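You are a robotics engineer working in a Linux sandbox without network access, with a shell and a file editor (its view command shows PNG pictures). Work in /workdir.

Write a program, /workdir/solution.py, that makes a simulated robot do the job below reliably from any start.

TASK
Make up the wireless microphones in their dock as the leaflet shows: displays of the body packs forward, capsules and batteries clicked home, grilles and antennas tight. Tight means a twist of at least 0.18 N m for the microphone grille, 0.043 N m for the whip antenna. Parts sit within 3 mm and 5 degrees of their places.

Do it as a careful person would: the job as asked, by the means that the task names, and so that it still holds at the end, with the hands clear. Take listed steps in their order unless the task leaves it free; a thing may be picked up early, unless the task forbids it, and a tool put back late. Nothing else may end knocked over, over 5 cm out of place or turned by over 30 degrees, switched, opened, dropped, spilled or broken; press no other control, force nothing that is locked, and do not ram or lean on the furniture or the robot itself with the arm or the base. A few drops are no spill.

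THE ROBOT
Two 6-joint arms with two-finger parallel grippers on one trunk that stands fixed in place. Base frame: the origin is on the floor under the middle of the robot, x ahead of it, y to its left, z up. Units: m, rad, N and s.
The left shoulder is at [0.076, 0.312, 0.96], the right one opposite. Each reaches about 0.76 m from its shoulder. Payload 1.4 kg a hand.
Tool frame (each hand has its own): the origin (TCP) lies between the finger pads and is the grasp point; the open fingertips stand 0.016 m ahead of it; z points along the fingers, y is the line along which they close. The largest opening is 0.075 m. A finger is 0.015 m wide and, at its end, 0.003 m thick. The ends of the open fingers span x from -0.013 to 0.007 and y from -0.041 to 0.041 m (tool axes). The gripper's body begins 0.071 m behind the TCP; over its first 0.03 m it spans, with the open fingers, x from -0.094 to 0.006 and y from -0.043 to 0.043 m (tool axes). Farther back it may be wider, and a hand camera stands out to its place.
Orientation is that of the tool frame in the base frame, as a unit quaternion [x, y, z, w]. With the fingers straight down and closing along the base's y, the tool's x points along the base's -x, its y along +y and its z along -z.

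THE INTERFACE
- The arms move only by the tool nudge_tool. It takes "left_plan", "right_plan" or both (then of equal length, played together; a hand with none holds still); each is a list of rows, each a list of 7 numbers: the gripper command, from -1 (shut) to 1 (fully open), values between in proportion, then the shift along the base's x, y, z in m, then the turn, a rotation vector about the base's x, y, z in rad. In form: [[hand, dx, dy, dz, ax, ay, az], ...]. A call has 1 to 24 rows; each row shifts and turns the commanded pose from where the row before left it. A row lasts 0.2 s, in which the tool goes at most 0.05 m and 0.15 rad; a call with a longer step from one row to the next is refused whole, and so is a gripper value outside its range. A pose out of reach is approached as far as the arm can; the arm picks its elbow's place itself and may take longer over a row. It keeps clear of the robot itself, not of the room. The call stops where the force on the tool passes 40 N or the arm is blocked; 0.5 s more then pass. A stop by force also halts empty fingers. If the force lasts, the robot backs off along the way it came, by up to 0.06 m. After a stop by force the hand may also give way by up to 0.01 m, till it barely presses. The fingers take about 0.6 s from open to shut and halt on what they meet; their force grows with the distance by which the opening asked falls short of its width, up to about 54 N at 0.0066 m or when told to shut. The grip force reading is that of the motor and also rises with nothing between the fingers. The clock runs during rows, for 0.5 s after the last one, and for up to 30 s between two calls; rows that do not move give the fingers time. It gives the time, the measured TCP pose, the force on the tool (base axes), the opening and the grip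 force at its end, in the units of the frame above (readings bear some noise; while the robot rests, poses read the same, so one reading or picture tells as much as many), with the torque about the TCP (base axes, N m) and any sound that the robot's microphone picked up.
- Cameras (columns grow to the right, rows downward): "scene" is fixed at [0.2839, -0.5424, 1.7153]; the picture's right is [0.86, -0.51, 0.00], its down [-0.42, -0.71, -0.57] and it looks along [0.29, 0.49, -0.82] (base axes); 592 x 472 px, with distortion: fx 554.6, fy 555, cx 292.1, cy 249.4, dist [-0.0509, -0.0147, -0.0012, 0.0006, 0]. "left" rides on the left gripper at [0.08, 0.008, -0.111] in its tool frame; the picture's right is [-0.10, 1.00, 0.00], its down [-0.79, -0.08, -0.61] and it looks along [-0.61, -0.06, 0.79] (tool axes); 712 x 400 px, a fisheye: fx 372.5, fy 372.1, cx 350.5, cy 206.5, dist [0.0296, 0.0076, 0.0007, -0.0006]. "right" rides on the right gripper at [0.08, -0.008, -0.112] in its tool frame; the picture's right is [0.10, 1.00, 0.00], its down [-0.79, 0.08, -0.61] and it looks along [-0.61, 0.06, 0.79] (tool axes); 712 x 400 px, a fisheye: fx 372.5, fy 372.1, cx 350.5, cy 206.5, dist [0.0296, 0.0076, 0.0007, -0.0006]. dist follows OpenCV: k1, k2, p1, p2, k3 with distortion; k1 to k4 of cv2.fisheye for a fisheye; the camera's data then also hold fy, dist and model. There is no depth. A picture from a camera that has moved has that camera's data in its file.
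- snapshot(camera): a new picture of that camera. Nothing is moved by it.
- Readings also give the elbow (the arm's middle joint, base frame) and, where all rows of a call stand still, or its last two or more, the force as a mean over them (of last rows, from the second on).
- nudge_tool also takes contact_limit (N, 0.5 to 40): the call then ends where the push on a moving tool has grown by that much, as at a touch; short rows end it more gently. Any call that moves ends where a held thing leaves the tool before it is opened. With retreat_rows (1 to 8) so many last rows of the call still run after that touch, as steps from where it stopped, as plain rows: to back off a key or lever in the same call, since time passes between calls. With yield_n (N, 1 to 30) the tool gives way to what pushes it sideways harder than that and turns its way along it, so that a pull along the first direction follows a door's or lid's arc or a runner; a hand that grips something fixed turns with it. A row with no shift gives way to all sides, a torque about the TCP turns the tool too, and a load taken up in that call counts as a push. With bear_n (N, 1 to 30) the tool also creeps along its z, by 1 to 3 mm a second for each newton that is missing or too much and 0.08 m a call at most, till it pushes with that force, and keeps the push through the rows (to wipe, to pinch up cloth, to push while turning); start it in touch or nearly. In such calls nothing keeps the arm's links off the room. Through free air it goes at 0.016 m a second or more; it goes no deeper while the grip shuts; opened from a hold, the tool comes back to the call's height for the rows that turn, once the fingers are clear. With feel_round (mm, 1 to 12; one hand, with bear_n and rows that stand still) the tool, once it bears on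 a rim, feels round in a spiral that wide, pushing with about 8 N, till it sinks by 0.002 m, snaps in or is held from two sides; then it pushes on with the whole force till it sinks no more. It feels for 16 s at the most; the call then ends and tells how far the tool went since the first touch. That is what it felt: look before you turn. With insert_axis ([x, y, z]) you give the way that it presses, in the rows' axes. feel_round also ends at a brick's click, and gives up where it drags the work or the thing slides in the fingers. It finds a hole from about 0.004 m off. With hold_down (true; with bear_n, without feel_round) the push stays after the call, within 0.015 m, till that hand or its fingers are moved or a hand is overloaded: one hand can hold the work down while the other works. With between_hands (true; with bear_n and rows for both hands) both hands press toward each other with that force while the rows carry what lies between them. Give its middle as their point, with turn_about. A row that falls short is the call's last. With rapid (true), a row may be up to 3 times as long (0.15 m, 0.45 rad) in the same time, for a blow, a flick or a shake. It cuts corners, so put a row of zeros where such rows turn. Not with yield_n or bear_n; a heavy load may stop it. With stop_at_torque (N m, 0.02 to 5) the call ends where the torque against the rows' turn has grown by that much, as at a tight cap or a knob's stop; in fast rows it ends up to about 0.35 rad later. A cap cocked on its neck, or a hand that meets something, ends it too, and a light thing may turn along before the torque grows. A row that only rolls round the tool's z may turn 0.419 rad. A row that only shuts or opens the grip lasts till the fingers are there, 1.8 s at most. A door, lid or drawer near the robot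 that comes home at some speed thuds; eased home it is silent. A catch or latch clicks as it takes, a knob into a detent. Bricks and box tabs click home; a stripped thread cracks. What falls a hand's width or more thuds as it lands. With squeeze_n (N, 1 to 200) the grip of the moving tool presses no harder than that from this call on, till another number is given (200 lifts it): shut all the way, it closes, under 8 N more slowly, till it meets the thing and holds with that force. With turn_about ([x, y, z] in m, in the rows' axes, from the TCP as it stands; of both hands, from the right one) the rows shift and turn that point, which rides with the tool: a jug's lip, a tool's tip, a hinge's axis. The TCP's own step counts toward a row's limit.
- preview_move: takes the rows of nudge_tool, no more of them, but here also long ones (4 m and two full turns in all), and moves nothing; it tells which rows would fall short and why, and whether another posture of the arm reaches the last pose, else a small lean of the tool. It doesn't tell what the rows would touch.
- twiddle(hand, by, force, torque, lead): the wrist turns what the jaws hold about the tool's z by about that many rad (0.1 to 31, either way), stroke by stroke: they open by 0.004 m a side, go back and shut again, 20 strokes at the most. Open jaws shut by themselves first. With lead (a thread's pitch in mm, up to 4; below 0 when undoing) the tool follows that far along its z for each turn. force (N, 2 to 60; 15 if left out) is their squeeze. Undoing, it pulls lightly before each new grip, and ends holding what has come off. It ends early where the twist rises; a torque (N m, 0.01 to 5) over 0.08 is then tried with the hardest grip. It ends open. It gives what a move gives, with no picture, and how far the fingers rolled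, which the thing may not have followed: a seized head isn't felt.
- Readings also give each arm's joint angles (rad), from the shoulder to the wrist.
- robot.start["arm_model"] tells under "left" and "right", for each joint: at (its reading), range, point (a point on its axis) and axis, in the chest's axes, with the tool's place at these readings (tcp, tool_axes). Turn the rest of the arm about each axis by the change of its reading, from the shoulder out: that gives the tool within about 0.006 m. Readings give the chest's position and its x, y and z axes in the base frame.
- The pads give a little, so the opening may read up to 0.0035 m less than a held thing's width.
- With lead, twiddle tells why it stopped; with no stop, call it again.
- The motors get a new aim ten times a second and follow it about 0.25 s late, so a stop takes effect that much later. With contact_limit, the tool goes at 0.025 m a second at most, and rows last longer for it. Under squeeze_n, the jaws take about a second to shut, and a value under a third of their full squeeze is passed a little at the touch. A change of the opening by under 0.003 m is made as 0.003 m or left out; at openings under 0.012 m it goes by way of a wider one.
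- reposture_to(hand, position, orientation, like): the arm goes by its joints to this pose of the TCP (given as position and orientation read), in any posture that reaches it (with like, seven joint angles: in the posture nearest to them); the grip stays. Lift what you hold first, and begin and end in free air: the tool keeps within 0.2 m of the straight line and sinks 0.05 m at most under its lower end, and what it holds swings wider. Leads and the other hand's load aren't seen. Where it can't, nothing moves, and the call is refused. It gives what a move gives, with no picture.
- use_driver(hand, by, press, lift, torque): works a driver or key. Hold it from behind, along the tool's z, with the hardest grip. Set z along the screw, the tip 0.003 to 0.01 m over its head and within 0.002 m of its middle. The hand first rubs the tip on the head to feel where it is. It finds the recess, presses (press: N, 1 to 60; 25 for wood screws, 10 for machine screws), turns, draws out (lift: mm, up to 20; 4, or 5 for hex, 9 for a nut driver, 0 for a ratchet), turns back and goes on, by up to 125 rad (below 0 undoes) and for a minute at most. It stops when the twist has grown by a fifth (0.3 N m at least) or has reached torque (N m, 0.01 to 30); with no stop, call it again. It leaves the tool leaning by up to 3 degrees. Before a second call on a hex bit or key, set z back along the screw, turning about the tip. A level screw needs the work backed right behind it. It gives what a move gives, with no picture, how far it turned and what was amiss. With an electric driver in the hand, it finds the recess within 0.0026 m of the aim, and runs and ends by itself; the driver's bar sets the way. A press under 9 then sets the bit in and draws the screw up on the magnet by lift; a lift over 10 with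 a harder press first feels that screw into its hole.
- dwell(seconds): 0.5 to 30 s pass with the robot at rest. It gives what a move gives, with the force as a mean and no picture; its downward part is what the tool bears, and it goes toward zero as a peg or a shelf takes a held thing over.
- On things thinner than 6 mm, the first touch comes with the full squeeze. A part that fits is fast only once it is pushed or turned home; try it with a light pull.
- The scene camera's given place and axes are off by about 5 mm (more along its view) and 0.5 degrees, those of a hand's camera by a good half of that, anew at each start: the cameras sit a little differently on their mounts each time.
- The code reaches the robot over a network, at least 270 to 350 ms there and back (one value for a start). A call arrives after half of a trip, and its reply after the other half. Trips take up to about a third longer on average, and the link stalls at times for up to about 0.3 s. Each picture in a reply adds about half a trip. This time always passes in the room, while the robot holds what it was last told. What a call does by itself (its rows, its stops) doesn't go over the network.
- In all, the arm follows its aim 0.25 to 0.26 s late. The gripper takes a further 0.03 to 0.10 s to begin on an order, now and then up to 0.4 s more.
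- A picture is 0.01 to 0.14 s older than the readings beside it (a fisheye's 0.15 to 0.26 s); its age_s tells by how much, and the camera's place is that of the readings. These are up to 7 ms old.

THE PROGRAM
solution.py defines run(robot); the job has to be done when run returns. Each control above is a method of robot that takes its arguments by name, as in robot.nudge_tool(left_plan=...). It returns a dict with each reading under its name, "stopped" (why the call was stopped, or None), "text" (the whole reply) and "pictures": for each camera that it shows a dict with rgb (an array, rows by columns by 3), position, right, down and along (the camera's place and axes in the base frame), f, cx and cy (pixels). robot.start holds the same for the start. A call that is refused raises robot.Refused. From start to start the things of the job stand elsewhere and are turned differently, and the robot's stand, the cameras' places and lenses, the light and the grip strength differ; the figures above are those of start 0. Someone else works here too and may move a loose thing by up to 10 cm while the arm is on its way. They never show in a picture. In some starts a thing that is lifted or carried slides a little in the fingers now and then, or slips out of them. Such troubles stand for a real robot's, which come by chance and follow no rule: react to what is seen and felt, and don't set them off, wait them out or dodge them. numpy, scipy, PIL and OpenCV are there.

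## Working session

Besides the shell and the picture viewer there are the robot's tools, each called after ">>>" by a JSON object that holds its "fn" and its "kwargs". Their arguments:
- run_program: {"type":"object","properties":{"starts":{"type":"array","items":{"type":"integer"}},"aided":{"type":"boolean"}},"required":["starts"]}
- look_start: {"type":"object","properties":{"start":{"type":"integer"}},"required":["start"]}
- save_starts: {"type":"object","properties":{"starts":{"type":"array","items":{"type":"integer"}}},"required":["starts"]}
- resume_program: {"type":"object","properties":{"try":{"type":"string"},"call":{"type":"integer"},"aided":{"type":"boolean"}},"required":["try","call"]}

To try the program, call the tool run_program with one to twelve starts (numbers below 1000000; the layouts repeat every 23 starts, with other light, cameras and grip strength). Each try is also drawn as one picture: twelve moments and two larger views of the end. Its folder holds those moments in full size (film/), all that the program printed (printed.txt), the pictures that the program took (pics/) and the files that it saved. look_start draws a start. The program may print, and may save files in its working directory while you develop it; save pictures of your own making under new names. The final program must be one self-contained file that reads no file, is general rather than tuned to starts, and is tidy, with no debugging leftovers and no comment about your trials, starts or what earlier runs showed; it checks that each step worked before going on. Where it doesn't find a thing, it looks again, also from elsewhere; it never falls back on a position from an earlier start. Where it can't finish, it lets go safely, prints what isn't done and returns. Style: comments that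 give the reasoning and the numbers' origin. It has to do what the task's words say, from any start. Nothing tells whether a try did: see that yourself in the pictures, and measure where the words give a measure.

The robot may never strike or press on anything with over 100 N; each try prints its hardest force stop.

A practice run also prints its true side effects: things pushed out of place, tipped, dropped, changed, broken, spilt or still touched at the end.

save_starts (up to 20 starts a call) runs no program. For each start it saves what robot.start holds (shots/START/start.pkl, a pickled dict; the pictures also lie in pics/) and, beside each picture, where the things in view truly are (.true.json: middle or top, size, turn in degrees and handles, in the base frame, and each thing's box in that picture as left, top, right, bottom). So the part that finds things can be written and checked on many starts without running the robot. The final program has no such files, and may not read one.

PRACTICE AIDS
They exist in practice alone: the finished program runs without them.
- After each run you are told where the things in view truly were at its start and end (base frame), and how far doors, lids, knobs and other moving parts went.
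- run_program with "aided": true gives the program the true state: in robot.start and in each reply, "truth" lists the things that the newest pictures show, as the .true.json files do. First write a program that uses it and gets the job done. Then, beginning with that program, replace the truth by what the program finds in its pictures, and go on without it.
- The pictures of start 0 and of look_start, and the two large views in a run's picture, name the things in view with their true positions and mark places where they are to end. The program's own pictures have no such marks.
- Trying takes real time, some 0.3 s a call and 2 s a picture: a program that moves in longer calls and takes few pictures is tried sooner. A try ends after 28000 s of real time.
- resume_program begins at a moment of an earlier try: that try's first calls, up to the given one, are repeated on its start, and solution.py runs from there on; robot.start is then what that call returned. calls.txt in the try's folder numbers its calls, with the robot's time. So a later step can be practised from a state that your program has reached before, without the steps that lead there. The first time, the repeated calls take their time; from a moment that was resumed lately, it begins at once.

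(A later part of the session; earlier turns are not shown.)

>>> {"fn": "run_program", "kwargs": {"starts": [115,116,117,118,119,121,123,124,125,126,128,135], "aided": true}}

```text
start 115: the program did not end by itself; ended at 447 s after 274 calls; force stops 0; side effects: radio capsule1 is still touched; picture: runs/054_start115/film.png
truly, at the start (base frame, m): charging dock middle [0.701, 0.007, 0.765], turned -65.0 degrees; microphone handle middle [0.58, 0.254, 0.758], turned -97.0 degrees; red channel ring middle [0.485, 0.149, 0.748], turned -174.0 degrees; microphone handle middle [0.582, 0.323, 0.758], turned -93.0 degrees; blue channel ring middle [0.449, 0.246, 0.748], turned 101.0 degrees; black body pack middle [0.752, -0.378, 0.786], turned 175.0 degrees; beige body pack middle [0.537, -0.067, 0.786], turned 158.0 degrees; microphone capsule middle [0.464, 0.332, 0.752], turned 98.0 degrees; microphone grille middle [0.476, 0.038, 0.77], turned 42.0 degrees; microphone capsule middle [0.56, 0.097, 0.752], turned 179.0 degrees; microphone grille middle [0.531, -0.157, 0.77], turned -52.0 degrees; whip antenna middle [0.541, -0.245, 0.788], turned -82.0 degrees; slim battery middle [0.45, -0.159, 0.749], turned 22.0 degrees; whip antenna middle [0.547, -0.285, 0.788], turned -82.0 degrees; slim battery middle [0.449, -0.261, 0.749], turned -128.0 degrees; parts holder middle [0.55, -0.307, 0.75], turned -82.0 degrees
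truly, at the end (base frame, m): charging dock middle [0.701, 0.007, 0.765], turned -65.0 degrees; microphone handle middle [0.657, 0.122, 0.834], turned -107.0 degrees; red channel ring middle [0.657, 0.122, 0.893], turned -173.0 degrees; microphone handle middle [0.689, 0.053, 0.834], turned -76.0 degrees; blue channel ring middle [0.689, 0.053, 0.893], turned 114.0 degrees; black body pack middle [0.752, -0.378, 0.786], turned 175.0 degrees; beige body pack middle [0.537, -0.067, 0.786], turned 158.0 degrees; microphone capsule middle [0.464, 0.332, 0.752], turned 98.0 degrees; microphone grille middle [0.476, 0.038, 0.77], turned 42.0 degrees; microphone capsule middle [0.56, 0.098, 0.781], turned 111.0 degrees; microphone grille middle [0.531, -0.157, 0.77], turned -52.0 degrees; whip antenna middle [0.541, -0.245, 0.788], turned -82.0 degrees; slim battery middle [0.45, -0.159, 0.749], turned 22.0 degrees; whip antenna middle [0.547, -0.285, 0.788], turned -82.0 degrees; slim battery middle [0.449, -0.261, 0.749], turned -128.0 degrees; parts holder middle [0.55, -0.307, 0.75], turned -82.0 degrees

start 116: the program ran to its end; ended at 3102 s after 1621 calls; force stops 1, the hardest at 64 N; side effects: none; picture: runs/054_start116/film.png
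truly, at the start (base frame, m): charging dock middle [0.558, -0.013, 0.765], turned 110.0 degrees; microphone handle middle [0.45, 0.206, 0.758], turned -81.0 degrees; red channel ring middle [0.338, 0.135, 0.748], turned 65.0 degrees; microphone handle middle [0.424, 0.291, 0.758], turned -85.0 degrees; blue channel ring middle [0.371, -0.037, 0.748], turned -72.0 degrees; black body pack middle [0.561, -0.435, 0.786], turned 71.0 degrees; beige body pack middle [0.291, -0.443, 0.786], turned -87.0 degrees; microphone capsule middle [0.451, -0.263, 0.752], turned -132.0 degrees; microphone grille middle [0.458, -0.44, 0.77], turned -142.0 degrees; microphone capsule middle [0.33, 0.058, 0.752], turned -39.0 degrees; microphone grille middle [0.355, -0.173, 0.77], turned -31.0 degrees; whip antenna middle [0.38, -0.276, 0.788], turned -90.0 degrees; slim battery middle [0.629, -0.251, 0.749], turned -96.0 degrees; whip antenna middle [0.38, -0.316, 0.788], turned -90.0 degrees; slim battery middle [0.528, -0.249, 0.749], turned -9.0 degrees; parts holder middle [0.38, -0.338, 0.75], turned -90.0 degrees
truly, at the end (base frame, m): charging dock middle [0.557, -0.011, 0.765], turned 110.0 degrees; microphone handle middle [0.565, -0.058, 0.834], turned -133.0 degrees; red channel ring middle [0.591, -0.129, 0.893], turned 5.0 degrees; microphone handle middle [0.591, -0.129, 0.834], turned -132.0 degrees; blue channel ring middle [0.565, -0.058, 0.893], turned 37.0 degrees; black body pack middle [0.538, 0.015, 0.796], turned 110.0 degrees; beige body pack middle [0.51, 0.091, 0.796], turned 109.0 degrees; microphone grille middle [0.565, -0.058, 0.927], turned -52.0 degrees; microphone grille middle [0.591, -0.129, 0.927], turned -119.0 degrees; whip antenna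 middle [0.533, 0.036, 0.876], turned -50.0 degrees; slim battery middle [0.514, 0.083, 0.818], turned 110.0 degrees; whip antenna middle [0.504, 0.112, 0.876], turned -41.0 degrees; slim battery middle [0.543, 0.007, 0.818], turned 110.0 degrees; parts holder middle [0.378, -0.334, 0.75], turned -89.0 degrees
t=3102 calls=1621 looks=254 undone=[]

start 117: the program ran to its end; ended at 3614 s after 1928 calls; force stops 0; side effects: none; picture: runs/054_start117/film.png
truly, at the start (base frame, m): charging dock middle [0.59, 0.06, 0.765], turned -90.0 degrees; microphone handle middle [0.564, 0.298, 0.758], turned -88.0 degrees; red channel ring middle [0.718, 0.011, 0.748], turned 158.0 degrees; microphone handle middle [0.519, 0.397, 0.758], turned -81.0 degrees; blue channel ring middle [0.455, 0.032, 0.748], turned -74.0 degrees; black body pack middle [0.473, -0.136, 0.786], turned 44.0 degrees; beige body pack middle [0.673, -0.353, 0.786], turned -172.0 degrees; microphone capsule middle [0.398, 0.265, 0.752], turned -59.0 degrees; microphone grille middle [0.483, 0.099, 0.77], turned 19.0 degrees; microphone capsule middle [0.389, 0.088, 0.752], turned 58.0 degrees; microphone grille middle [0.499, 0.217, 0.77], turned 88.0 degrees; whip antenna middle [0.594, -0.179, 0.788], turned -89.0 degrees; slim battery middle [0.438, -0.272, 0.749], turned 68.0 degrees; whip antenna middle [0.594, -0.219, 0.788], turned -89.0 degrees; slim battery middle [0.411, -0.051, 0.749], turned 40.0 degrees
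truly, at the end (base frame, m): charging dock middle [0.58, 0.193, 0.765], turned -91.0 degrees; microphone handle middle [0.589, 0.315, 0.834], turned -141.0 degrees; microphone handle middle [0.588, 0.239, 0.834], turned 134.0 degrees; blue channel ring middle [0.589, 0.239, 0.893], turned -167.0 degrees; black body pack middle [0.589, 0.162, 0.796], turned -91.0 degrees; beige body pack middle [0.589, 0.08, 0.796], turned -91.0 degrees; microphone grille middle [0.588, 0.239, 0.927], turned -88.0 degrees; microphone grille middle [0.589, 0.315, 0.927], turned 43.0 degrees; whip antenna middle [0.587, 0.14, 0.876], turned -38.0 degrees; slim battery middle [0.587, 0.089, 0.817], turned 89.0 degrees; whip antenna middle [0.587, 0.058, 0.876], turned -40.0 degrees; slim battery middle [0.587, 0.171, 0.817], turned 89.0 degrees
t=3614 calls=1928 looks=300 undone=[]

start 118: the program ran to its end; ended at 3360 s after 1597 calls; force stops 0; side effects: none; picture: runs/054_start118/film.png
truly, at the start (base frame, m): charging dock middle [0.642, 0.121, 0.765], turned 86.0 degrees; microphone handle middle [0.46, 0.366, 0.758], turned -86.0 degrees; red channel ring middle [0.51, 0.25, 0.748], turned 64.0 degrees; microphone handle middle [0.556, 0.433, 0.758], turned -90.0 degrees; blue channel ring middle [0.404, 0.129, 0.748], turned -90.0 degrees; black body pack middle [0.47, -0.362, 0.786], turned 95.0 degrees; beige body pack middle [0.506, -0.11, 0.786], turned -92.0 degrees; microphone capsule middle [0.36, 0.279, 0.752], turned 128.0 degrees; microphone grille middle [0.501, 0.149, 0.77], turned -154.0 degrees; microphone capsule middle [0.638, -0.118, 0.752], turned -93.0 degrees; microphone grille middle [0.512, 0.039, 0.77], turned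 -79.0 degrees; whip antenna middle [0.43, -0.126, 0.788], turned -90.0 degrees; slim battery middle [0.373, 0.039, 0.749], turned -54.0 degrees; whip antenna middle [0.43, -0.166, 0.788], turned -90.0 degrees; slim battery middle [0.352, -0.103, 0.749], turned -136.0 degrees; parts holder middle [0.43, -0.188, 0.75], turned -90.0 degrees
truly, at the end (base frame, m): charging dock middle [0.64, 0.123, 0.765], turned 85.0 degrees; microphone handle middle [0.623, 0.002, 0.834], turned -84.0 degrees; red channel ring middle [0.622, 0.003, 0.893], turned 21.0 degrees; microphone handle middle [0.628, 0.078, 0.834], turned -158.0 degrees; blue channel ring middle [0.628, 0.078, 0.893], turned -119.0 degrees; black body pack middle [0.633, 0.154, 0.796], turned 85.0 degrees; beige body pack middle [0.639, 0.236, 0.796], turned 85.0 degrees; microphone grille middle [0.628, 0.078, 0.927], turned 166.0 degrees; microphone grille middle [0.623, 0.002, 0.927], turned -126.0 degrees; whip antenna middle [0.637, 0.176, 0.876], turned -32.0 degrees; slim battery middle [0.634, 0.145, 0.818], turned 85.0 degrees; whip antenna middle [0.642, 0.258, 0.876], turned -24.0 degrees; slim battery middle [0.64, 0.227, 0.817], turned 85.0 degrees
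t=3360 calls=1597 looks=264 undone=[]

start 119: the program ran to its end; ended at 3574 s after 1837 calls; force stops 0; side effects: none; picture: runs/054_start119/film.png
truly, at the start (base frame, m): charging dock middle [0.561, 0.292, 0.765], turned 9.0 degrees; microphone handle middle [0.511, 0.409, 0.758], turned -88.0 degrees; red channel ring middle [0.585, 0.532, 0.748], turned 86.0 degrees; microphone handle middle [0.491, 0.476, 0.758], turned -93.0 degrees; blue channel ring middle [0.461, -0.004, 0.748], turned 73.0 degrees; black body pack middle [0.398, -0.281, 0.786], turned -139.0 degrees; beige body pack middle [0.552, 0.041, 0.786], turned 100.0 degrees; microphone capsule middle [0.416, 0.08, 0.752], turned -6.0 degrees; microphone grille middle [0.625, 0.164, 0.77], turned 43.0 degrees; microphone capsule middle [0.483, 0.127, 0.752], turned -147.0 degrees; microphone grille middle [0.686, 0.063, 0.77], turned 79.0 degrees; whip antenna middle [0.519, -0.074, 0.788], turned -106.0 degrees; slim battery middle [0.497, -0.314, 0.749], turned -37.0 degrees; whip antenna middle [0.507, -0.113, 0.788], turned -106.0 degrees; slim battery middle [0.357, -0.108, 0.749], turned -76.0 degrees; parts holder middle [0.501, -0.134, 0.75], turned -106.0 degrees
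truly, at the end (base frame, m): charging dock middle [0.466, 0.326, 0.765], turned 38.0 degrees; microphone handle middle [0.365, 0.257, 0.834], turned -61.0 degrees; red channel ring middle [0.365, 0.256, 0.893], turned 135.0 degrees; microphone handle middle [0.425, 0.304, 0.834], turned 150.0 degrees; blue channel ring middle [0.425, 0.305, 0.893], turned 59.0 degrees; black body pack middle [0.483, 0.352, 0.796], turned 36.0 degrees; beige body pack middle [0.548, 0.402, 0.796], turned 37.0 degrees; microphone grille middle [0.365, 0.257, 0.927], turned 73.0 degrees; microphone grille middle [0.425, 0.304, 0.927], turned 32.0 degrees; whip antenna middle [0.502, 0.364, 0.876], turned -94.0 degrees; slim battery middle [0.543, 0.395, 0.818], turned 37.0 degrees; whip antenna middle [0.567, 0.414, 0.876], turned -83.0 degrees; slim battery middle [0.477, 0.345, 0.817], turned 36.0 degrees
t=3574 calls=1837 looks=260 undone=[]

start 121: the program ran to its end; ended at 3093 s after 1665 calls; force stops 0; side effects: none; picture: runs/054_start121/film.png
truly, at the start (base frame, m): charging dock middle [0.583, 0.03, 0.765], turned -74.0 degrees; microphone handle middle [0.46, 0.257, 0.758], turned -81.0 degrees; red channel ring middle [0.444, -0.122, 0.748], turned 129.0 degrees; microphone handle middle [0.522, 0.374, 0.758], turned -117.0 degrees; blue channel ring middle [0.374, 0.156, 0.748], turned 8.0 degrees; black body pack middle [0.36, -0.289, 0.786], turned 108.0 degrees; beige body pack middle [0.52, -0.373, 0.786], turned -153.0 degrees; microphone capsule middle [0.411, 0.044, 0.752], turned -65.0 degrees; microphone grille middle [0.542, -0.206, 0.77], turned -169.0 degrees; microphone capsule middle [0.363, 0.06, 0.752], turned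 179.0 degrees; microphone grille middle [0.353, -0.207, 0.77], turned 176.0 degrees; whip antenna middle [0.43, -0.226, 0.788], turned -90.0 degrees; slim battery middle [0.644, -0.193, 0.749], turned -41.0 degrees; whip antenna middle [0.43, -0.266, 0.788], turned -90.0 degrees; slim battery middle [0.608, -0.288, 0.749], turned 89.0 degrees; parts holder middle [0.43, -0.288, 0.75], turned -90.0 degrees
truly, at the end (base frame, m): charging dock middle [0.583, 0.027, 0.765], turned -74.0 degrees; microphone handle middle [0.558, 0.147, 0.834], turned -117.0 degrees; red channel ring middle [0.558, 0.147, 0.893], turned 127.0 degrees; microphone handle middle [0.578, 0.074, 0.834], turned 56.0 degrees; blue channel ring middle [0.577, 0.074, 0.893], turned 146.0 degrees; black body pack middle [0.601, 0.001, 0.796], turned -75.0 degrees; beige body pack middle [0.624, -0.078, 0.796], turned -74.0 degrees; microphone grille middle [0.558, 0.147, 0.927], turned 176.0 degrees; microphone grille middle [0.578, 0.074, 0.927], turned 5.0 degrees; whip antenna middle [0.605, -0.021, 0.876], turned -26.0 degrees; slim battery middle [0.619, -0.07, 0.817], turned 106.0 degrees; whip antenna middle [0.628, -0.1, 0.876], turned -13.0 degrees; slim battery middle [0.597, 0.009, 0.818], turned 105.0 degrees; parts holder middle [0.43, -0.287, 0.75], turned -90.0 degrees
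t=3093 calls=1665 looks=256 undone=[]

start 123: the program ran to its end; ended at 3381 s after 1660 calls; force stops 0; side effects: none; picture: runs/054_start123/film.png
truly, at the start (base frame, m): charging dock middle [0.69, -0.066, 0.765], turned 95.0 degrees; microphone handle middle [0.677, 0.253, 0.758], turned -79.0 degrees; red channel ring middle [0.486, 0.202, 0.748], turned -66.0 degrees; microphone handle middle [0.518, 0.403, 0.758], turned -121.0 degrees; blue channel ring middle [0.411, 0.161, 0.748], turned 126.0 degrees; black body pack middle [0.643, -0.347, 0.786], turned -126.0 degrees; beige body pack middle [0.499, -0.093, 0.786], turned 14.0 degrees; microphone capsule middle [0.586, -0.07, 0.752], turned 9.0 degrees; microphone grille middle [0.635, 0.167, 0.77], turned 143.0 degrees; microphone capsule middle [0.411, -0.144, 0.752], turned -142.0 degrees; microphone grille middle [0.507, 0.075, 0.77], turned 93.0 degrees; whip antenna middle [0.48, -0.176, 0.788], turned -90.0 degrees; slim battery middle [0.567, -0.237, 0.749], turned -4.0 degrees; whip antenna middle [0.48, -0.216, 0.788], turned -90.0 degrees; slim battery middle [0.4, -0.253, 0.749], turned 19.0 degrees; parts holder middle [0.48, -0.238, 0.75], turned -90.0 degrees
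truly, at the end (base frame, m): 
t=3381 calls=1660 looks=298 undone=['CH2 grille']

start 124: the program did not end by itself; ended at 1122 s after 689 calls; force stops 0; side effects: radio grille0 is still touched; picture: runs/054_start124/film.png
truly, at the start (base frame, m): charging dock middle [0.594, 0.019, 0.765], turned -78.0 degrees; microphone handle middle [0.524, 0.227, 0.758], turned -86.0 degrees; red channel ring middle [0.362, 0.027, 0.748], turned -68.0 degrees; microphone handle middle [0.42, 0.345, 0.758], turned -83.0 degrees; blue channel ring middle [0.39, 0.179, 0.748], turned -111.0 degrees; black body pack middle [0.435, -0.432, 0.786], turned -159.0 degrees; beige body pack middle [0.671, -0.28, 0.786], turned -172.0 degrees; microphone capsule middle [0.421, 0.037, 0.752], turned 17.0 degrees; microphone grille middle [0.357, -0.152, 0.77], turned -20.0 degrees; microphone capsule middle [0.479, -0.045, 0.752], turned 175.0 degrees; microphone grille middle [0.468, 0.095, 0.77], turned 3.0 degrees; whip antenna middle [0.441, -0.152, 0.788], turned -89.0 degrees; slim battery middle [0.576, -0.205, 0.749], turned 152.0 degrees; whip antenna middle [0.442, -0.192, 0.788], turned -89.0 degrees; slim battery middle [0.366, -0.324, 0.749], turned 160.0 degrees; parts holder middle [0.443, -0.214, 0.75], turned -89.0 degrees
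truly, at the end (base frame, m): charging dock middle [0.594, 0.019, 0.765], turned -78.0 degrees; microphone handle middle [0.577, 0.14, 0.834], turned -148.0 degrees; red channel ring middle [0.577, 0.14, 0.893], turned -93.0 degrees; microphone handle middle [0.593, 0.065, 0.834], turned -69.0 degrees; blue channel ring middle [0.592, 0.066, 0.893], turned -140.0 degrees; black body pack middle [0.435, -0.432, 0.786], turned -159.0 degrees; beige body pack middle [0.671, -0.28, 0.786], turned -172.0 degrees; microphone grille middle [0.594, 0.063, 0.941], turned -24.0 degrees; microphone grille middle [0.577, 0.14, 0.927], turned -37.0 degrees; whip antenna middle [0.441, -0.152, 0.788], turned -89.0 degrees; slim battery middle [0.576, -0.205, 0.749], turned 152.0 degrees; whip antenna middle [0.442, -0.192, 0.788], turned -89.0 degrees; slim battery middle [0.366, -0.324, 0.749], turned 160.0 degrees; parts holder middle [0.443, -0.214, 0.75], turned -89.0 degrees; leaflet middle [0.843, 0.06, 0.875], turned -94.0 degrees

start 125: the program did not end by itself; ended at 2424 s after 1309 calls; force stops 0; side effects: none; picture: runs/054_start125/film.png
truly, at the start (base frame, m): charging dock middle [0.621, -0.055, 0.765], turned -78.0 degrees; microphone handle middle [0.491, 0.155, 0.758], turned -87.0 degrees; red channel ring middle [0.356, 0.215, 0.748], turned -162.0 degrees; microphone handle middle [0.524, 0.266, 0.758], turned -98.0 degrees; blue channel ring middle [0.373, -0.008, 0.748], turned 79.0 degrees; black body pack middle [0.623, -0.322, 0.786], turned -32.0 degrees; beige body pack middle [0.504, -0.131, 0.786], turned -88.0 degrees; microphone capsule middle [0.356, 0.094, 0.752], turned 89.0 degrees; microphone grille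 middle [0.399, -0.141, 0.77], turned -8.0 degrees; microphone capsule middle [0.374, -0.243, 0.752], turned -33.0 degrees; microphone grille middle [0.483, 0.017, 0.77], turned 13.0 degrees; whip antenna middle [0.408, -0.348, 0.788], turned -90.0 degrees; slim battery middle [0.479, -0.252, 0.749], turned -169.0 degrees; whip antenna middle [0.408, -0.388, 0.788], turned -90.0 degrees; slim battery middle [0.613, -0.544, 0.749], turned 6.0 degrees; parts holder middle [0.409, -0.41, 0.75], turned -90.0 degrees
truly, at the end (base frame, m): charging dock middle [0.621, -0.057, 0.765], turned -78.0 degrees; microphone handle middle [0.603, 0.065, 0.834], turned -163.0 degrees; red channel ring middle [0.603, 0.065, 0.893], turned 149.0 degrees; microphone handle middle [0.619, -0.01, 0.834], turned -112.0 degrees; blue channel ring middle [0.62, -0.009, 0.893], turned 66.0 degrees; black body pack middle [0.637, -0.084, 0.796], turned -80.0 degrees; beige body pack middle [0.654, -0.164, 0.796], turned -80.0 degrees; microphone grille middle [0.619, -0.01, 0.927], turned -22.0 degrees; microphone grille middle [0.603, 0.065, 0.927], turned -11.0 degrees; whip antenna middle [0.639, -0.106, 0.876], turned -11.0 degrees; slim battery middle [0.479, -0.252, 0.749], turned -169.0 degrees; whip antenna middle [0.656, -0.186, 0.876], turned -10.0 degrees; parts holder middle [0.411, -0.409, 0.75], turned -91.0 degrees; leaflet middle [0.9, -0.036, 0.875], turned -93.0 degrees

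start 126: the program ran to its end; ended at 3302 s after 1680 calls; force stops 0; side effects: none; picture: runs/054_start126/film.png
truly, at the start (base frame, m): charging dock middle [0.607, -0.054, 0.765], turned -98.0 degrees; microphone handle middle [0.518, 0.161, 0.758], turned -96.0 degrees; red channel ring middle [0.456, 0.007, 0.748], turned -72.0 degrees; microphone handle middle [0.53, 0.272, 0.758], turned -127.0 degrees; blue channel ring middle [0.358, 0.079, 0.748], turned -112.0 degrees; black body pack middle [0.525, -0.508, 0.786], turned -40.0 degrees; beige body pack middle [0.653, -0.322, 0.786], turned 32.0 degrees; microphone capsule middle [0.437, -0.224, 0.752], turned 12.0 degrees; microphone grille middle [0.336, -0.262, 0.77], turned -118.0 degrees; microphone capsule middle [0.544, -0.269, 0.752], turned 26.0 degrees; microphone grille middle [0.414, -0.134, 0.77], turned 75.0 degrees; whip antenna middle [0.43, -0.326, 0.788], turned -90.0 degrees; slim battery middle [0.36, -0.353, 0.749], turned -145.0 degrees; whip antenna middle [0.43, -0.366, 0.788], turned -90.0 degrees; slim battery middle [0.648, -0.442, 0.749], turned 7.0 degrees; parts holder middle [0.43, -0.388, 0.75], turned -90.0 degrees
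truly, at the end (base frame, m): charging dock middle [0.606, -0.058, 0.765], turned -99.0 degrees; microphone handle middle [0.631, 0.063, 0.834], turned -157.0 degrees; red channel ring middle [0.631, 0.063, 0.893], turned -96.0 degrees; microphone handle middle [0.621, -0.013, 0.834], turned 148.0 degrees; blue channel ring middle [0.62, -0.013, 0.893], turned 107.0 degrees; black body pack middle [0.611, -0.089, 0.796], turned -100.0 degrees; beige body pack middle [0.599, -0.17, 0.796], turned -100.0 degrees; microphone grille middle [0.621, -0.013, 0.927], turned 136.0 degrees; microphone grille middle [0.631, 0.063, 0.927], turned 50.0 degrees; whip antenna middle [0.606, -0.11, 0.876], turned -25.0 degrees; slim battery middle [0.598, -0.16, 0.817], turned 80.0 degrees; whip antenna middle [0.593, -0.191, 0.876], turned -89.0 degrees; slim battery middle [0.611, -0.08, 0.817], turned 80.0 degrees; parts holder middle [0.431, -0.388, 0.75], turned -91.0 degrees
t=3302 calls=1680 looks=273 undone=[]

start 128: the program ran to its end; ended at 3538 s after 1852 calls; force stops 0; side effects: none; picture: runs/054_start128/film.png
truly, at the start (base frame, m): charging dock middle [0.607, -0.019, 0.765], turned 102.0 degrees; microphone handle middle [0.425, 0.204, 0.758], turned -93.0 degrees; red channel ring middle [0.425, 0.385, 0.748], turned 43.0 degrees; microphone handle middle [0.604, 0.308, 0.758], turned -92.0 degrees; blue channel ring middle [0.467, 0.102, 0.748], turned 165.0 degrees; black body pack middle [0.631, -0.294, 0.786], turned -30.0 degrees; beige body pack middle [0.381, -0.135, 0.786], turned -24.0 degrees; microphone capsule middle [0.454, 0.019, 0.752], turned 34.0 degrees; microphone grille middle [0.389, -0.229, 0.77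], turned 2.0 degrees; microphone capsule middle [0.374, 0.028, 0.752], turned 97.0 degrees; microphone grille middle [0.651, -0.427, 0.77], turned -171.0 degrees; whip antenna middle [0.468, -0.275, 0.788], turned -90.0 degrees; slim battery middle [0.344, -0.35, 0.749], turned 111.0 degrees; whip antenna middle [0.468, -0.315, 0.788], turned -90.0 degrees; slim battery middle [0.374, -0.489, 0.749], turned 119.0 degrees; parts holder middle [0.468, -0.337, 0.75], turned -90.0 degrees
truly, at the end (base frame, m): charging dock middle [0.605, -0.016, 0.765], turned 101.0 degrees; microphone handle middle [0.622, -0.137, 0.834], turned -93.0 degrees; red channel ring middle [0.621, -0.138, 0.893], turned 171.0 degrees; microphone handle middle [0.606, -0.063, 0.834], turned -173.0 degrees; blue channel ring middle [0.607, -0.064, 0.893], turned 98.0 degrees; black body pack middle [0.589, 0.011, 0.796], turned 101.0 degrees; beige body pack middle [0.573, 0.092, 0.796], turned 100.0 degrees; microphone grille middle [0.622, -0.137, 0.927], turned 36.0 degrees; microphone grille middle [0.606, -0.063, 0.927], turned 131.0 degrees; whip antenna middle [0.587, 0.033, 0.876], turned -28.0 degrees; slim battery middle [0.593, 0.002, 0.817], turned 101.0 degrees; whip antenna middle [0.571, 0.114, 0.876], turned -9.0 degrees; slim battery middle [0.577, 0.084, 0.818], turned 100.0 degrees; parts holder middle [0.468, -0.337, 0.75], turned -90.0 degrees
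t=3538 calls=1852 looks=284 undone=[]

start 135: the program did not end by itself; ended at 407 s after 242 calls; force stops 0; side effects: radio capsule1 is still touched; picture: runs/054_start135/film.png
truly, at the start (base frame, m): charging dock middle [0.581, 0.122, 0.765], turned -58.0 degrees; microphone handle middle [0.392, 0.238, 0.758], turned -35.0 degrees; red channel ring middle [0.316, -0.004, 0.748], turned -78.0 degrees; microphone handle middle [0.284, 0.257, 0.758], turned -41.0 degrees; blue channel ring middle [0.331, 0.084, 0.748], turned 136.0 degrees; black body pack middle [0.39, 0.1, 0.786], turned -46.0 degrees; beige body pack middle [0.386, -0.058, 0.786], turned 72.0 degrees; microphone capsule middle [0.185, 0.094, 0.752], turned -147.0 degrees; microphone grille middle [0.625, -0.144, 0.77], turned 108.0 degrees; microphone capsule middle [0.295, 0.118, 0.752], turned -123.0 degrees; microphone grille middle [0.433, 0.007, 0.77], turned 132.0 degrees; whip antenna middle [0.484, -0.137, 0.788], turned -40.0 degrees; slim battery middle [0.736, -0.276, 0.749], turned 46.0 degrees; whip antenna middle [0.515, -0.163, 0.788], turned -40.0 degrees; slim battery middle [0.651, -0.237, 0.749], turned 133.0 degrees
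truly, at the end (base frame, m): charging dock middle [0.581, 0.122, 0.765], turned -58.0 degrees; microphone handle middle [0.523, 0.23, 0.834], turned -100.0 degrees; red channel ring middle [0.522, 0.229, 0.893], turned -28.0 degrees; microphone handle middle [0.563, 0.165, 0.834], turned -81.0 degrees; blue channel ring middle [0.563, 0.165, 0.893], turned 73.0 degrees; black body pack middle [0.39, 0.1, 0.787], turned -46.0 degrees; beige body pack middle [0.386, -0.058, 0.786], turned 72.0 degrees; microphone capsule middle [0.185, 0.094, 0.752], turned -147.0 degrees; microphone grille middle [0.625, -0.144, 0.77], turned 108.0 degrees; microphone capsule middle [0.295, 0.118, 0.781], turned -128.0 degrees; microphone grille middle [0.433, 0.007, 0.77], turned 132.0 degrees; whip antenna middle [0.484, -0.137, 0.788], turned -40.0 degrees; slim battery middle [0.736, -0.276, 0.749], turned 46.0 degrees; whip antenna middle [0.515, -0.163, 0.788], turned -40.0 degrees; slim battery middle [0.651, -0.237, 0.749], turned 133.0 degrees; parts holder middle [0.531, -0.177, 0.75], turned -40.0 degrees
```

```bash
cd /workdir; for s in 115 124 125 135; do echo "--- $s"; tail -8 runs/054_start$s/printed.txt | cut -c1-200; tail -3 runs/054_start$s/dbg.txt | cut -c1-200;  tail -2 runs/054_start$s/calls.txt; ls -l --time-style=+%H:%M:%S runs/054_start$s/dbg.txt; done; free -m; dmesg 2>/dev/null | tail -5
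```

```text
--- 115
   look 70 [266] left 2.0s  
   look 71 [270] left 3.0s  
   look 72 [274] left 0.7s poor:capsule 66/0.57 
273 446.1 s nudge_tool
274 446.4 s snapshot
-rw-r--r-- 1 agent agent 5975 13:12:50 runs/054_start115/dbg.txt
--- 124
   creep -3.0 to go 22.2 [  1.1  -4.6  -0.  -11.2  -7.1  -5. ] grille(592 62 931 y-24 t5)
   creep -3.0 to go 23.1 [  0.4  -3.2  -0.1 -14.7 -16.   -4. ] grille(592 62 931 y-24 t5)
   look 129 [689] left 1.2s poor:grille 102/0.35, capsule 22/0.27 
688 1121.6 s nudge_tool
689 1121.9 s snapshot
-rw-r--r-- 1 agent agent 16603 13:31:28 runs/054_start124/dbg.txt
--- 125
   result [0.1 1.1 0.1] true antenna c=[0.656, -0.186, 0.876] z=[0.834, 0.918] yaw -10.0 tilt 0; est-true [ 9.8 -6.2  2.5]
CHECKPOINT 1309
== CH3 battery  t=2424
1308 2423.8 s nudge_tool
1309 2424.2 s snapshot
-rw-r--r-- 1 agent agent 29532 14:04:06 runs/054_start125/dbg.txt
--- 135
  legs [('left', 80, 2, 0.4, 1.9)]
   look 61 [234] left 3.2s poor:capsule 16/0.31 
   look 62 [238] left 2.9s  
241 406.6 s nudge_tool
242 406.9 s snapshot
-rw-r--r-- 1 agent agent 5147 13:14:55 runs/054_start135/dbg.txt
               total        used        free      shared  buff/cache   available
Mem:            3984         369        3501          13         363        3614
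Swap:              0           0           0
```

```bash
cd /workdir && cat src/e_world.py | sed -n 1,135p; sed -n 26,60p dev/dbg.py
```

```text
# ----------------------------------------------------------------------------
# How much room a posture leaves, and ways between postures
# ----------------------------------------------------------------------------
FAR = 0.03  # more room than this is not told apart


def nearest(points, thick, bodies):
    """For each set of a stack of points, with their thicknesses, the least distance to some (shape, pose)."""
    distance = np.full(points.shape[:2], FAR)
    for shape, at in bodies:
        middle, half = place(at, shape.centre), np.abs(at[:3, :3]) @ shape.size / 2
        near = np.abs(points[..., 2] - middle[2]) < half[2] + thick + FAR
        for axis in (0, 1):
            near &= np.abs(points[..., axis] - middle[axis]) < half[axis] + thick + FAR
        if near.any():
            apart = shape.distance(place(inverse(at), points[near])) - thick[np.nonzero(near)[1]]
            distance[near] = np.minimum(distance[near], apart)
    return distance.min(1)


class World(Sight):
    @contextmanager
    def supposing(self, poses):
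        """Reckon for a while as if these things had other poses or, for None, were away. Nothing done to things meanwhile lasts."""
        things, states = self.things, [dict(vars(thing)) for thing in self.things]
        self.things = [thing for thing in things if poses.get(thing, True) is not None]
        for thing in set(self.things) & set(poses):
            thing.move_to(poses[thing])
        try:
            yield
        finally:
            self.things = things
            for thing, state in zip(things, states):
                vars(thing).update(state)

    def skin(self, arm, frames, opening, loaded=False):
        """Points of an arm at each posture of a stack, and their thicknesses. With `loaded`, of what it holds too."""
        opening = np.broadcast_to(opening, len(frames[0]))[:, None, None] / 2 * np.array([0, 1, 0])
        held = [place(inverse(arm.T) @ t.T, t.shape.skin) for t in self.things if loaded and t.rides_on(arm)]
        hand = np.concatenate([FINGER_SKINS[0] - opening, FINGER_SKINS[1] + opening,
                               np.vstack([PALM_SKIN] + held) + 0 * opening], 1)
        centres, radii = arm.balls(frames)
        # Far from the TCP the skin's points lie wider apart and the pose is less sure.
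        thick = np.clip(0.06 * np.linalg.norm(hand[0], axis=1) - 0.001, 0, 0.005)
        return np.concatenate([place(frames[-1], hand), centres], 1), np.r_[thick, radii]

    def self_room(self, arm, q, opening, partner, true_skin=None):
        """The least distance between an arm and the rest of the robot; `partner` is the other's posture and opening.

        The robot also keeps clear of itself by its own readings; previews show it to want about 5 mm.
        """
        rooms = []
        for as_read, known in ((False, true_skin), (True, None)):
            points, thick = known or self.skin(arm, arm.frames(q, as_read), opening)
            thick, theirs = thick + as_read * (0.005 + arm.reserve), arm.partner.frames(partner[0], as_read)
            centres, radii = arm.partner.balls(theirs)
            sparse = np.r_[:len(thick) - len(radii):4, -len(radii):0]
            apart = (cdist(centres, points[:, sparse].reshape(-1, 3)) - radii[:, None]).min(0).reshape(len(q), -1)
            rooms += [(apart - thick[sparse]).min(1), nearest(points, thick, arm.partner.bodies(theirs[-1], partner[1])),
                      nearest(points[:, :-4], thick[:-4], [(TRUNK, np.eye(4))])]  # the upper arm stands on it
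        return np.min(rooms, 0)

    def room(self, arm, q, opening, loaded=False, instead=None, low=False, partner=None):
        """The least distance between arm and surroundings at each posture of a stack.

        `instead` maps things to the poses that they will have by then, or to None. With `low`, nearness
        to the table counts less: fingertips that brush it do no harm.
        """
        instead, partner = instead or {}, partner or (arm.partner.q, arm.partner.width)
        points, thick = self.skin(arm, arm.frames(q), opening, loaded)
        poses = [(t.shape, instead.get(t, t.T)) for t in self.things if not t.rides_on(arm)]
        height = (points[..., 2] - TABLE_Z - thick).min(1)
        return np.min([(height - 0.7 * MM) * 3 if low else height, self.self_room(arm, q, opening, partner, (points, thick)),
                       nearest(points, thick, [body for body in poses if body[1] is not None])], 0)

    def ways_out(self, arm, q):
        """Straight moves of the tool from a posture that don't take it nearer to anything, the roomiest first."""
        T, ways = arm.tool(q), []
        here = self.room(arm, q[None], arm.width, loaded=True)[0]
        back, inward = -T[:3, 2], unit((BASE[arm.side] - T[:3, 3]) * [1, 1, 0])
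        for direction in (UP, back, inward, back + UP, inward + UP, np.cross(UP, inward), np.cross(inward, UP)):
            for length in (0.05, 0.1):
                path = arm.line(shift(length * unit(direction)) @ T, T)
                if joint_room(path).min() > 0.02:
                    room = self.room(arm, path, arm.width, loaded=True)
                    if room.min() > min(here - 0.002, 0.01):
                        ways.append((room[-1] + room.min() - 0.03 * length, list(path)))
        return [path for _, path in sorted(ways, key=lambda way: -way[0])]

    def link(self, arm, ends, margin, attempts):
        """Waypoints from one posture to another that keep a margin from everything, or None."""
        at_ends = self.room(arm, ends, arm.width, loaded=True)

        def clear(a, b):
            path = a + np.linspace(0, 1, int(np.abs(b - a).max() / 0.025) + 2)[:, None] * (b - a)
            # Near its ends a path can't be asked for more room than they have.
            away = np.abs(path[:, None] - ends).max(2)
            wanted = np.minimum(margin, (at_ends - 0.002 + 0.08 * away).min(1))
            return all(np.all(self.room(arm, path[k::4], arm.width, loaded=True) >= wanted[k::4])
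                       for k in (2, 0, 1, 3) if len(path) > k)

        def raised(q, lift, scatter):
            """Shoulder back and wrist up: the hand rises and comes nearer."""
            q = q + lift * np.array([0, -1.0, 0.35, 0, 0, 0]) + scatter * self.rng.normal(size=6)
            return np.clip(q, JOINT_LOW + 0.15, JOINT_HIGH - 0.15)

        if clear(*ends):
            return [ends[1]]
        for attempt in range(attempts):
            lift, scatter = (0.12 * (attempt + 1), 0) if attempt < 6 else (self.rng.uniform(0.05, 0.9), 0.008 * attempt)
            for vias in ([raised(ends.mean(0), lift, scatter)], [raised(q, lift, scatter) for q in ends]):
                stops = [ends[0], *vias, ends[1]]
                if all(clear(a, b) for a, b in zip(stops, stops[1:])):
                    return stops[1:]
        return None

    def route(self, arm, goal):
        """Waypoints in joint space from where the arm is to a goal, or None. Tight ends are left in a straight line."""
        start = arm.goal
        direct = self.link(arm, np.array([start, goal]), 0.025, 6)
        if direct:
            return direct
        outs, ins = ([[q] + path for path in self.ways_out(arm, q)[:2] + [[]]] for q in (start, goal))
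        for margin, attempts in ((0.025, 6), (0.02, 30), (0.008, 30)):
            for out, back in product(outs, ins):
                middle = self.link(arm, np.array([out[-1], back[-1]]), margin, attempts)
                if middle:
                    return out[1:] + middle + back[-2::-1]
        return None

    def distances(self):
        """How far each cell of the table is from each thing."""
        return {t: t.shape.distance(place(inverse(t.T), CELLS + 0.008 * UP)) for t in self.things}
    return im[::-1, ::-1] if view.fisheye else im
LIVE = not os.path.exists('NOTES.md')
class Spy:
    """Wraps the robot: logs calls."""
    def __init__(s, robot):
        s.r = robot; s.start = robot.start; s.Refused = robot.Refused; s.n = 0; s.truth = robot.start.get('truth'); s.t = 0
        if LIVE: s.f = open('log.pkl', 'wb'); pickle.dump(s.start, s.f)
    def __getattr__(s, name):
        def call(**kw):
            if LIVE and s.t > CAP[0]: raise SystemExit('time cap')
            r = getattr(s.r, name)(**kw); s.n += 1
            if name == 'preview_move':
                if 'short by' in r['text']: print('   [%d] preview: %s' % (s.n, r['text'][:300].replace('\n', ' | ')))
                if LIVE: pickle.dump((s.n, name, kw, r, LOOKS[0] + 1), s.f)
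                return r
            s.truth = r.get('truth'); s.last = r
            if name == 'snapshot': s.picture = r['pictures'][kw['camera']]
            if LIVE: pickle.dump((s.n, name, kw, {k: v for k, v in r.items() if k != 'pictures'}, LOOKS[0] + 1), s.f); s.f.flush()
            s.t = r.get('time', s.t)
            extra = [l for l in r['text'].split('\n') if 'short' in l or not l.startswith(('time', 'left', 'right', 'chest', 'taken'))]
            if name == 'nudge_tool' and (r['stopped'] or any(w in r['text'] for w in ('sound', 'short', 'heard', 'click'))): print('   [%d] %s' % (s.n, ' | '.join(extra)[:400]))
            return r
        return call
LOOKS, CAP = [0], [4600]
_look = World.look
def look_logged(self, arm=None):
    t0 = time.process_time(); before = {t: t.T for t in self.things}
    seen = _look(self, arm); LOOKS[0] += 1; k = LOOKS[0]; view = self.view; side = arm.side if arm else 'scene'
    a = arm or self.arms[0]
    bodies = [(t.shape, t.T) for t in self.things] + a.bodies()[::-1] + a.partner.bodies()
    os.makedirs('ov' if LIVE else '/tmp/ov', exist_ok=True)
    cv2.imwrite(('ov/%03d.jpg' if LIVE else '/tmp/ov/%03d.jpg') % k, overlay(view, bodies, len(self.things) + 2)[..., ::-1])
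    if LIVE: pickle.dump(dict(picture=self.robot.picture, T=view.T, bodies=[(s.name, T) for s, T in bodies], truth=self.robot.truth, width=a.width, side=side), open('ov/%03d.pkl' % k, 'wb'))
    bad = ['%s %.0f/%.2f' % (f.shape.name, n, a) for f, (n, a) in seen.items() if n > 8 and a < 0.6]
    news = ['-' + t.name for t in before if t not in self.things] + ['+' + t.name for t in self.things if t not in before] + ['~' + t.name for t in self.things if t in before and t.loose and not same_pose(t.shape, before[t], t.T, .008)]
```

```bash
cd /workdir && sed -n 1,75p src/b_shapes.py; grep -n "^def render" -A32 src/c_vision*.py | cut -d- -f3- ; grep -n "def covered" -B22 -A14 src/c_vision2.py | cut -d- -f2-; grep -n "^def inside" -A8 src/*.py | cut -d- -f3-
```

```text
# ----------------------------------------------------------------------------
# Shapes: convex solids, given in mm, that serve both to predict what a camera
# sees and to keep the hands clear of things
# ----------------------------------------------------------------------------
class Solid:
    """A convex solid. `trust` weighs its edges in a fit; a `flat` one is only a print on another.

    Only on large pale things do the `creases` between two faces show well enough to be used. The colour of
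    a `vague` one can't be relied on: bright metal mirrors the table, and holes and thin rods show what is behind.
    """

    def __init__(self, corners, colour, rounding=(0, 0), trust=1.0, flat=False, creases=False, tapered=False, vague=False):
        corners = np.asarray(corners, float) * MM
        hull = ConvexHull(corners)
        face, planes = np.full(len(hull.equations), -1), []
        for i, plane in enumerate(hull.equations):
            if face[i] < 0:
                face[(hull.equations[:, :3] @ plane[:3] > 1 - 1e-7) & (face < 0)] = len(planes)
                planes.append(plane)
        planes = np.array(planes)
        self.normals, self.offsets = planes[:, :3], -planes[:, 3]
        edges = np.array([(*np.delete(hull.simplices[i], k), face[i], face[j])
                          for i in range(len(face)) for k, j in enumerate(hull.neighbors[i])
                          if face[i] < face[j]])
        self.ends, self.faces = corners[edges[:, :2]], edges[:, 2:]
        self.sharp = np.prod(self.normals[self.faces], 1).sum(1) < 0.5
        self.corners, self.triangles = corners, corners[hull.simplices]
        self.centre = (corners.max(0) + corners.min(0)) / 2
        self.half = corners.max(0) - self.centre
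        self.radius = np.linalg.norm(corners - self.centre, axis=1).max()
        self.rounding, self.tapered, self.vague = np.array(rounding) * MM, tapered, vague
        self.colour, self.trust, self.flat, self.creases = np.array(colour, float), trust, flat, creases

    def hits(self, origin, rays):
        """Which rays meet the solid, how far off, and on which face."""
        to_centre = self.centre - origin
        along = rays @ to_centre
        near = np.nonzero((to_centre @ to_centre - along ** 2 < self.radius ** 2) & (along > -self.radius))[0]
        slope = rays[near] @ self.normals.T
        slope[np.abs(slope) < 1e-12] = 1e-12
        reach = (self.offsets - self.normals @ origin) / slope
        entry = np.where(slope < 0, reach, -np.inf)
        face = entry.argmax(1)
        first = entry[np.arange(len(near)), face]
        met = (first > 0) & (first < np.where(slope > 0, reach, np.inf).min(1))
        return near[met], first[met], face[met]

    def outline(self, eye):
        a, b = (self.normals @ eye > self.offsets)[self.faces].T
        return self.ends[(a != b) | (a & b & self.sharp & self.creases)]

    def distance(self, points):
        """Signed distance to the solid's bounding box, rounded in plan and all over; if `tapered`, to its faces too."""
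        in_plan, all_over = self.rounding
        d = np.abs(points - self.centre) - self.half + all_over
        x, y = d[..., 0] + in_plan, d[..., 1] + in_plan
        r = np.hypot(np.maximum(x, 0), np.maximum(y, 0)) + np.minimum(np.maximum(x, y), 0) - in_plan
        z = d[..., 2]
        boxed = np.hypot(np.maximum(r, 0), np.maximum(z, 0)) + np.minimum(np.maximum(r, z), 0) - all_over
        return np.maximum(boxed, (points @ self.normals.T - self.offsets).max(-1)) if self.tapered else boxed


def loop(half_x, half_y, corner, z, at=(0, 0), steps=6):
    a = (np.arange(4 * steps) + 0.5) * np.pi / (2 * steps)
    r = corner / np.sqrt(np.cos(np.pi / (4 * steps)))  # the polygon straddles the true arc
    return np.c_[at[0] + np.sign(np.cos(a)) * (half_x - corner) + r * np.cos(a),
                 at[1] + np.sign(np.sin(a)) * (half_y - corner) + r * np.sin(a), np.full(4 * steps, z)]


def lathe(profile, colour, at=(0, 0), **options):
    options.setdefault('rounding', (max(r for r, _ in profile), 0))
    return Solid(np.vstack([loop(r, r, r, z, at) for r, z in profile]), colour, **options)

src/c_vision.py:81:def render(eye, rays, bodies):
    """Depth, colour and owner along these rays for a list of (shape, pose). An unknown colour is nan."""
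    depth, owner = np.full(len(rays), np.inf), np.full(len(rays), -1)
    on_table = rays[:, 2] * 1.0 < TABLE_Z - eye[2]
    colour = np.where(on_table[:, None], TABLE_COLOUR, np.nan)
    for index, (shape, T) in enumerate(bodies):
        R = T[:3, :3]
        to_centre = R @ shape.centre + T[:3, 3] - eye
        along = rays @ to_centre
        near = np.nonzero((to_centre @ to_centre - along ** 2 < shape.radius ** 2) & (along > -shape.radius))[0]
        if not len(near):
            continue
        local_eye, local_rays = (eye - T[:3, 3]) @ R, rays[near] @ R
        for solid in shape.solids:
            met, reach, face = solid.hits(local_eye, local_rays)
            front = reach < depth[near[met]]
            met = near[met[front]]
            depth[met], owner[met] = reach[front], index
            # The light comes from above, so upright faces are darker than level ones.
            colour[met] = solid.colour * (0.66 + 0.34 * solid.normals[face[front]] @ R[2])[:, None]
    return depth, colour, owner


class Edges:
    """Points on the visible edges of some of the bodies, with the change of colour expected across each."""

    def __init__(self, view, bodies, wanted, spacing):
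        ends, owner, trust = [np.zeros((0, 2, 3))], [], []
        for index in wanted:
            shape, T = bodies[index]
            eye = (view.eye - T[:3, 3]) @ T[:3, :3]
            for solid in shape.solids:
                if solid.trust:
        self.tints, self.table = table_in(view)
        self.misfit, self.depth = np.minimum(self.table, UNEXPLAINED), np.full(self.table.shape, np.inf)

    @cached_property
    def sights(self):
        """Each pixel's ray in the camera's own axes, which stay true while its pose is fitted."""
        return self.view.rays(np.stack(np.meshgrid(*map(np.arange, self.view.size)), -1)) @ self.view.T[:3, :3]

    def rays(self, at):
        return self.sights[at] @ self.view.T[:3, :3].T

    def under(self, pixels):
        """Row and column for each position, and whether it lies in the picture."""
        column, row = np.moveaxis(np.clip(np.rint(pixels), 0, self.view.size - 1).astype(int), -1, 0)
        return (row, column), self.view.shows(pixels, 1)

    def within(self, centre, radius):
        """The pixels whose rays pass through a ball."""
        to_centre = place(inverse(self.view.T), centre)
        along = self.sights @ to_centre
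        return np.nonzero((to_centre @ to_centre - along ** 2 < radius ** 2) & (along > -radius))[0]

104:    def covered(self, shape, T):
        """The pixels that a body would cover, with its depth there."""
        near = self.within(place(T, shape.centre), shape.radius)
        depth = render(self.view.eye, self.rays(near), [(shape, T)])[0]
        front = depth < self.depth.flat[near]
        return near[front], depth[front]

    def grown(self, at, pixels):
        mask = np.zeros(self.depth.shape, np.uint8)
        mask.flat[at] = 1
        return cv2.dilate(mask, cv2.getStructuringElement(cv2.MORPH_ELLIPSE, (2 * pixels + 1,) * 2)) > 0

    def paint(self, shape, T):
        """Let a known thing account for its pixels; the holder only for pale ones, since things stand in it."""
        at, depth = self.covered(shape, T)
src/a_geometry.py:89:def inside(outline, xy, margin=0.0):
    """Whether points lie that far within the convex hull of an outline's points."""
    sides = ConvexHull(outline).equations
    return (xy @ sides[:, :2].T + sides[:, 2]).max(-1) < -margin


def angle_between(a, b):
    return np.arccos(np.clip(np.sum(unit(a) * unit(b), -1), -1, 1))
```

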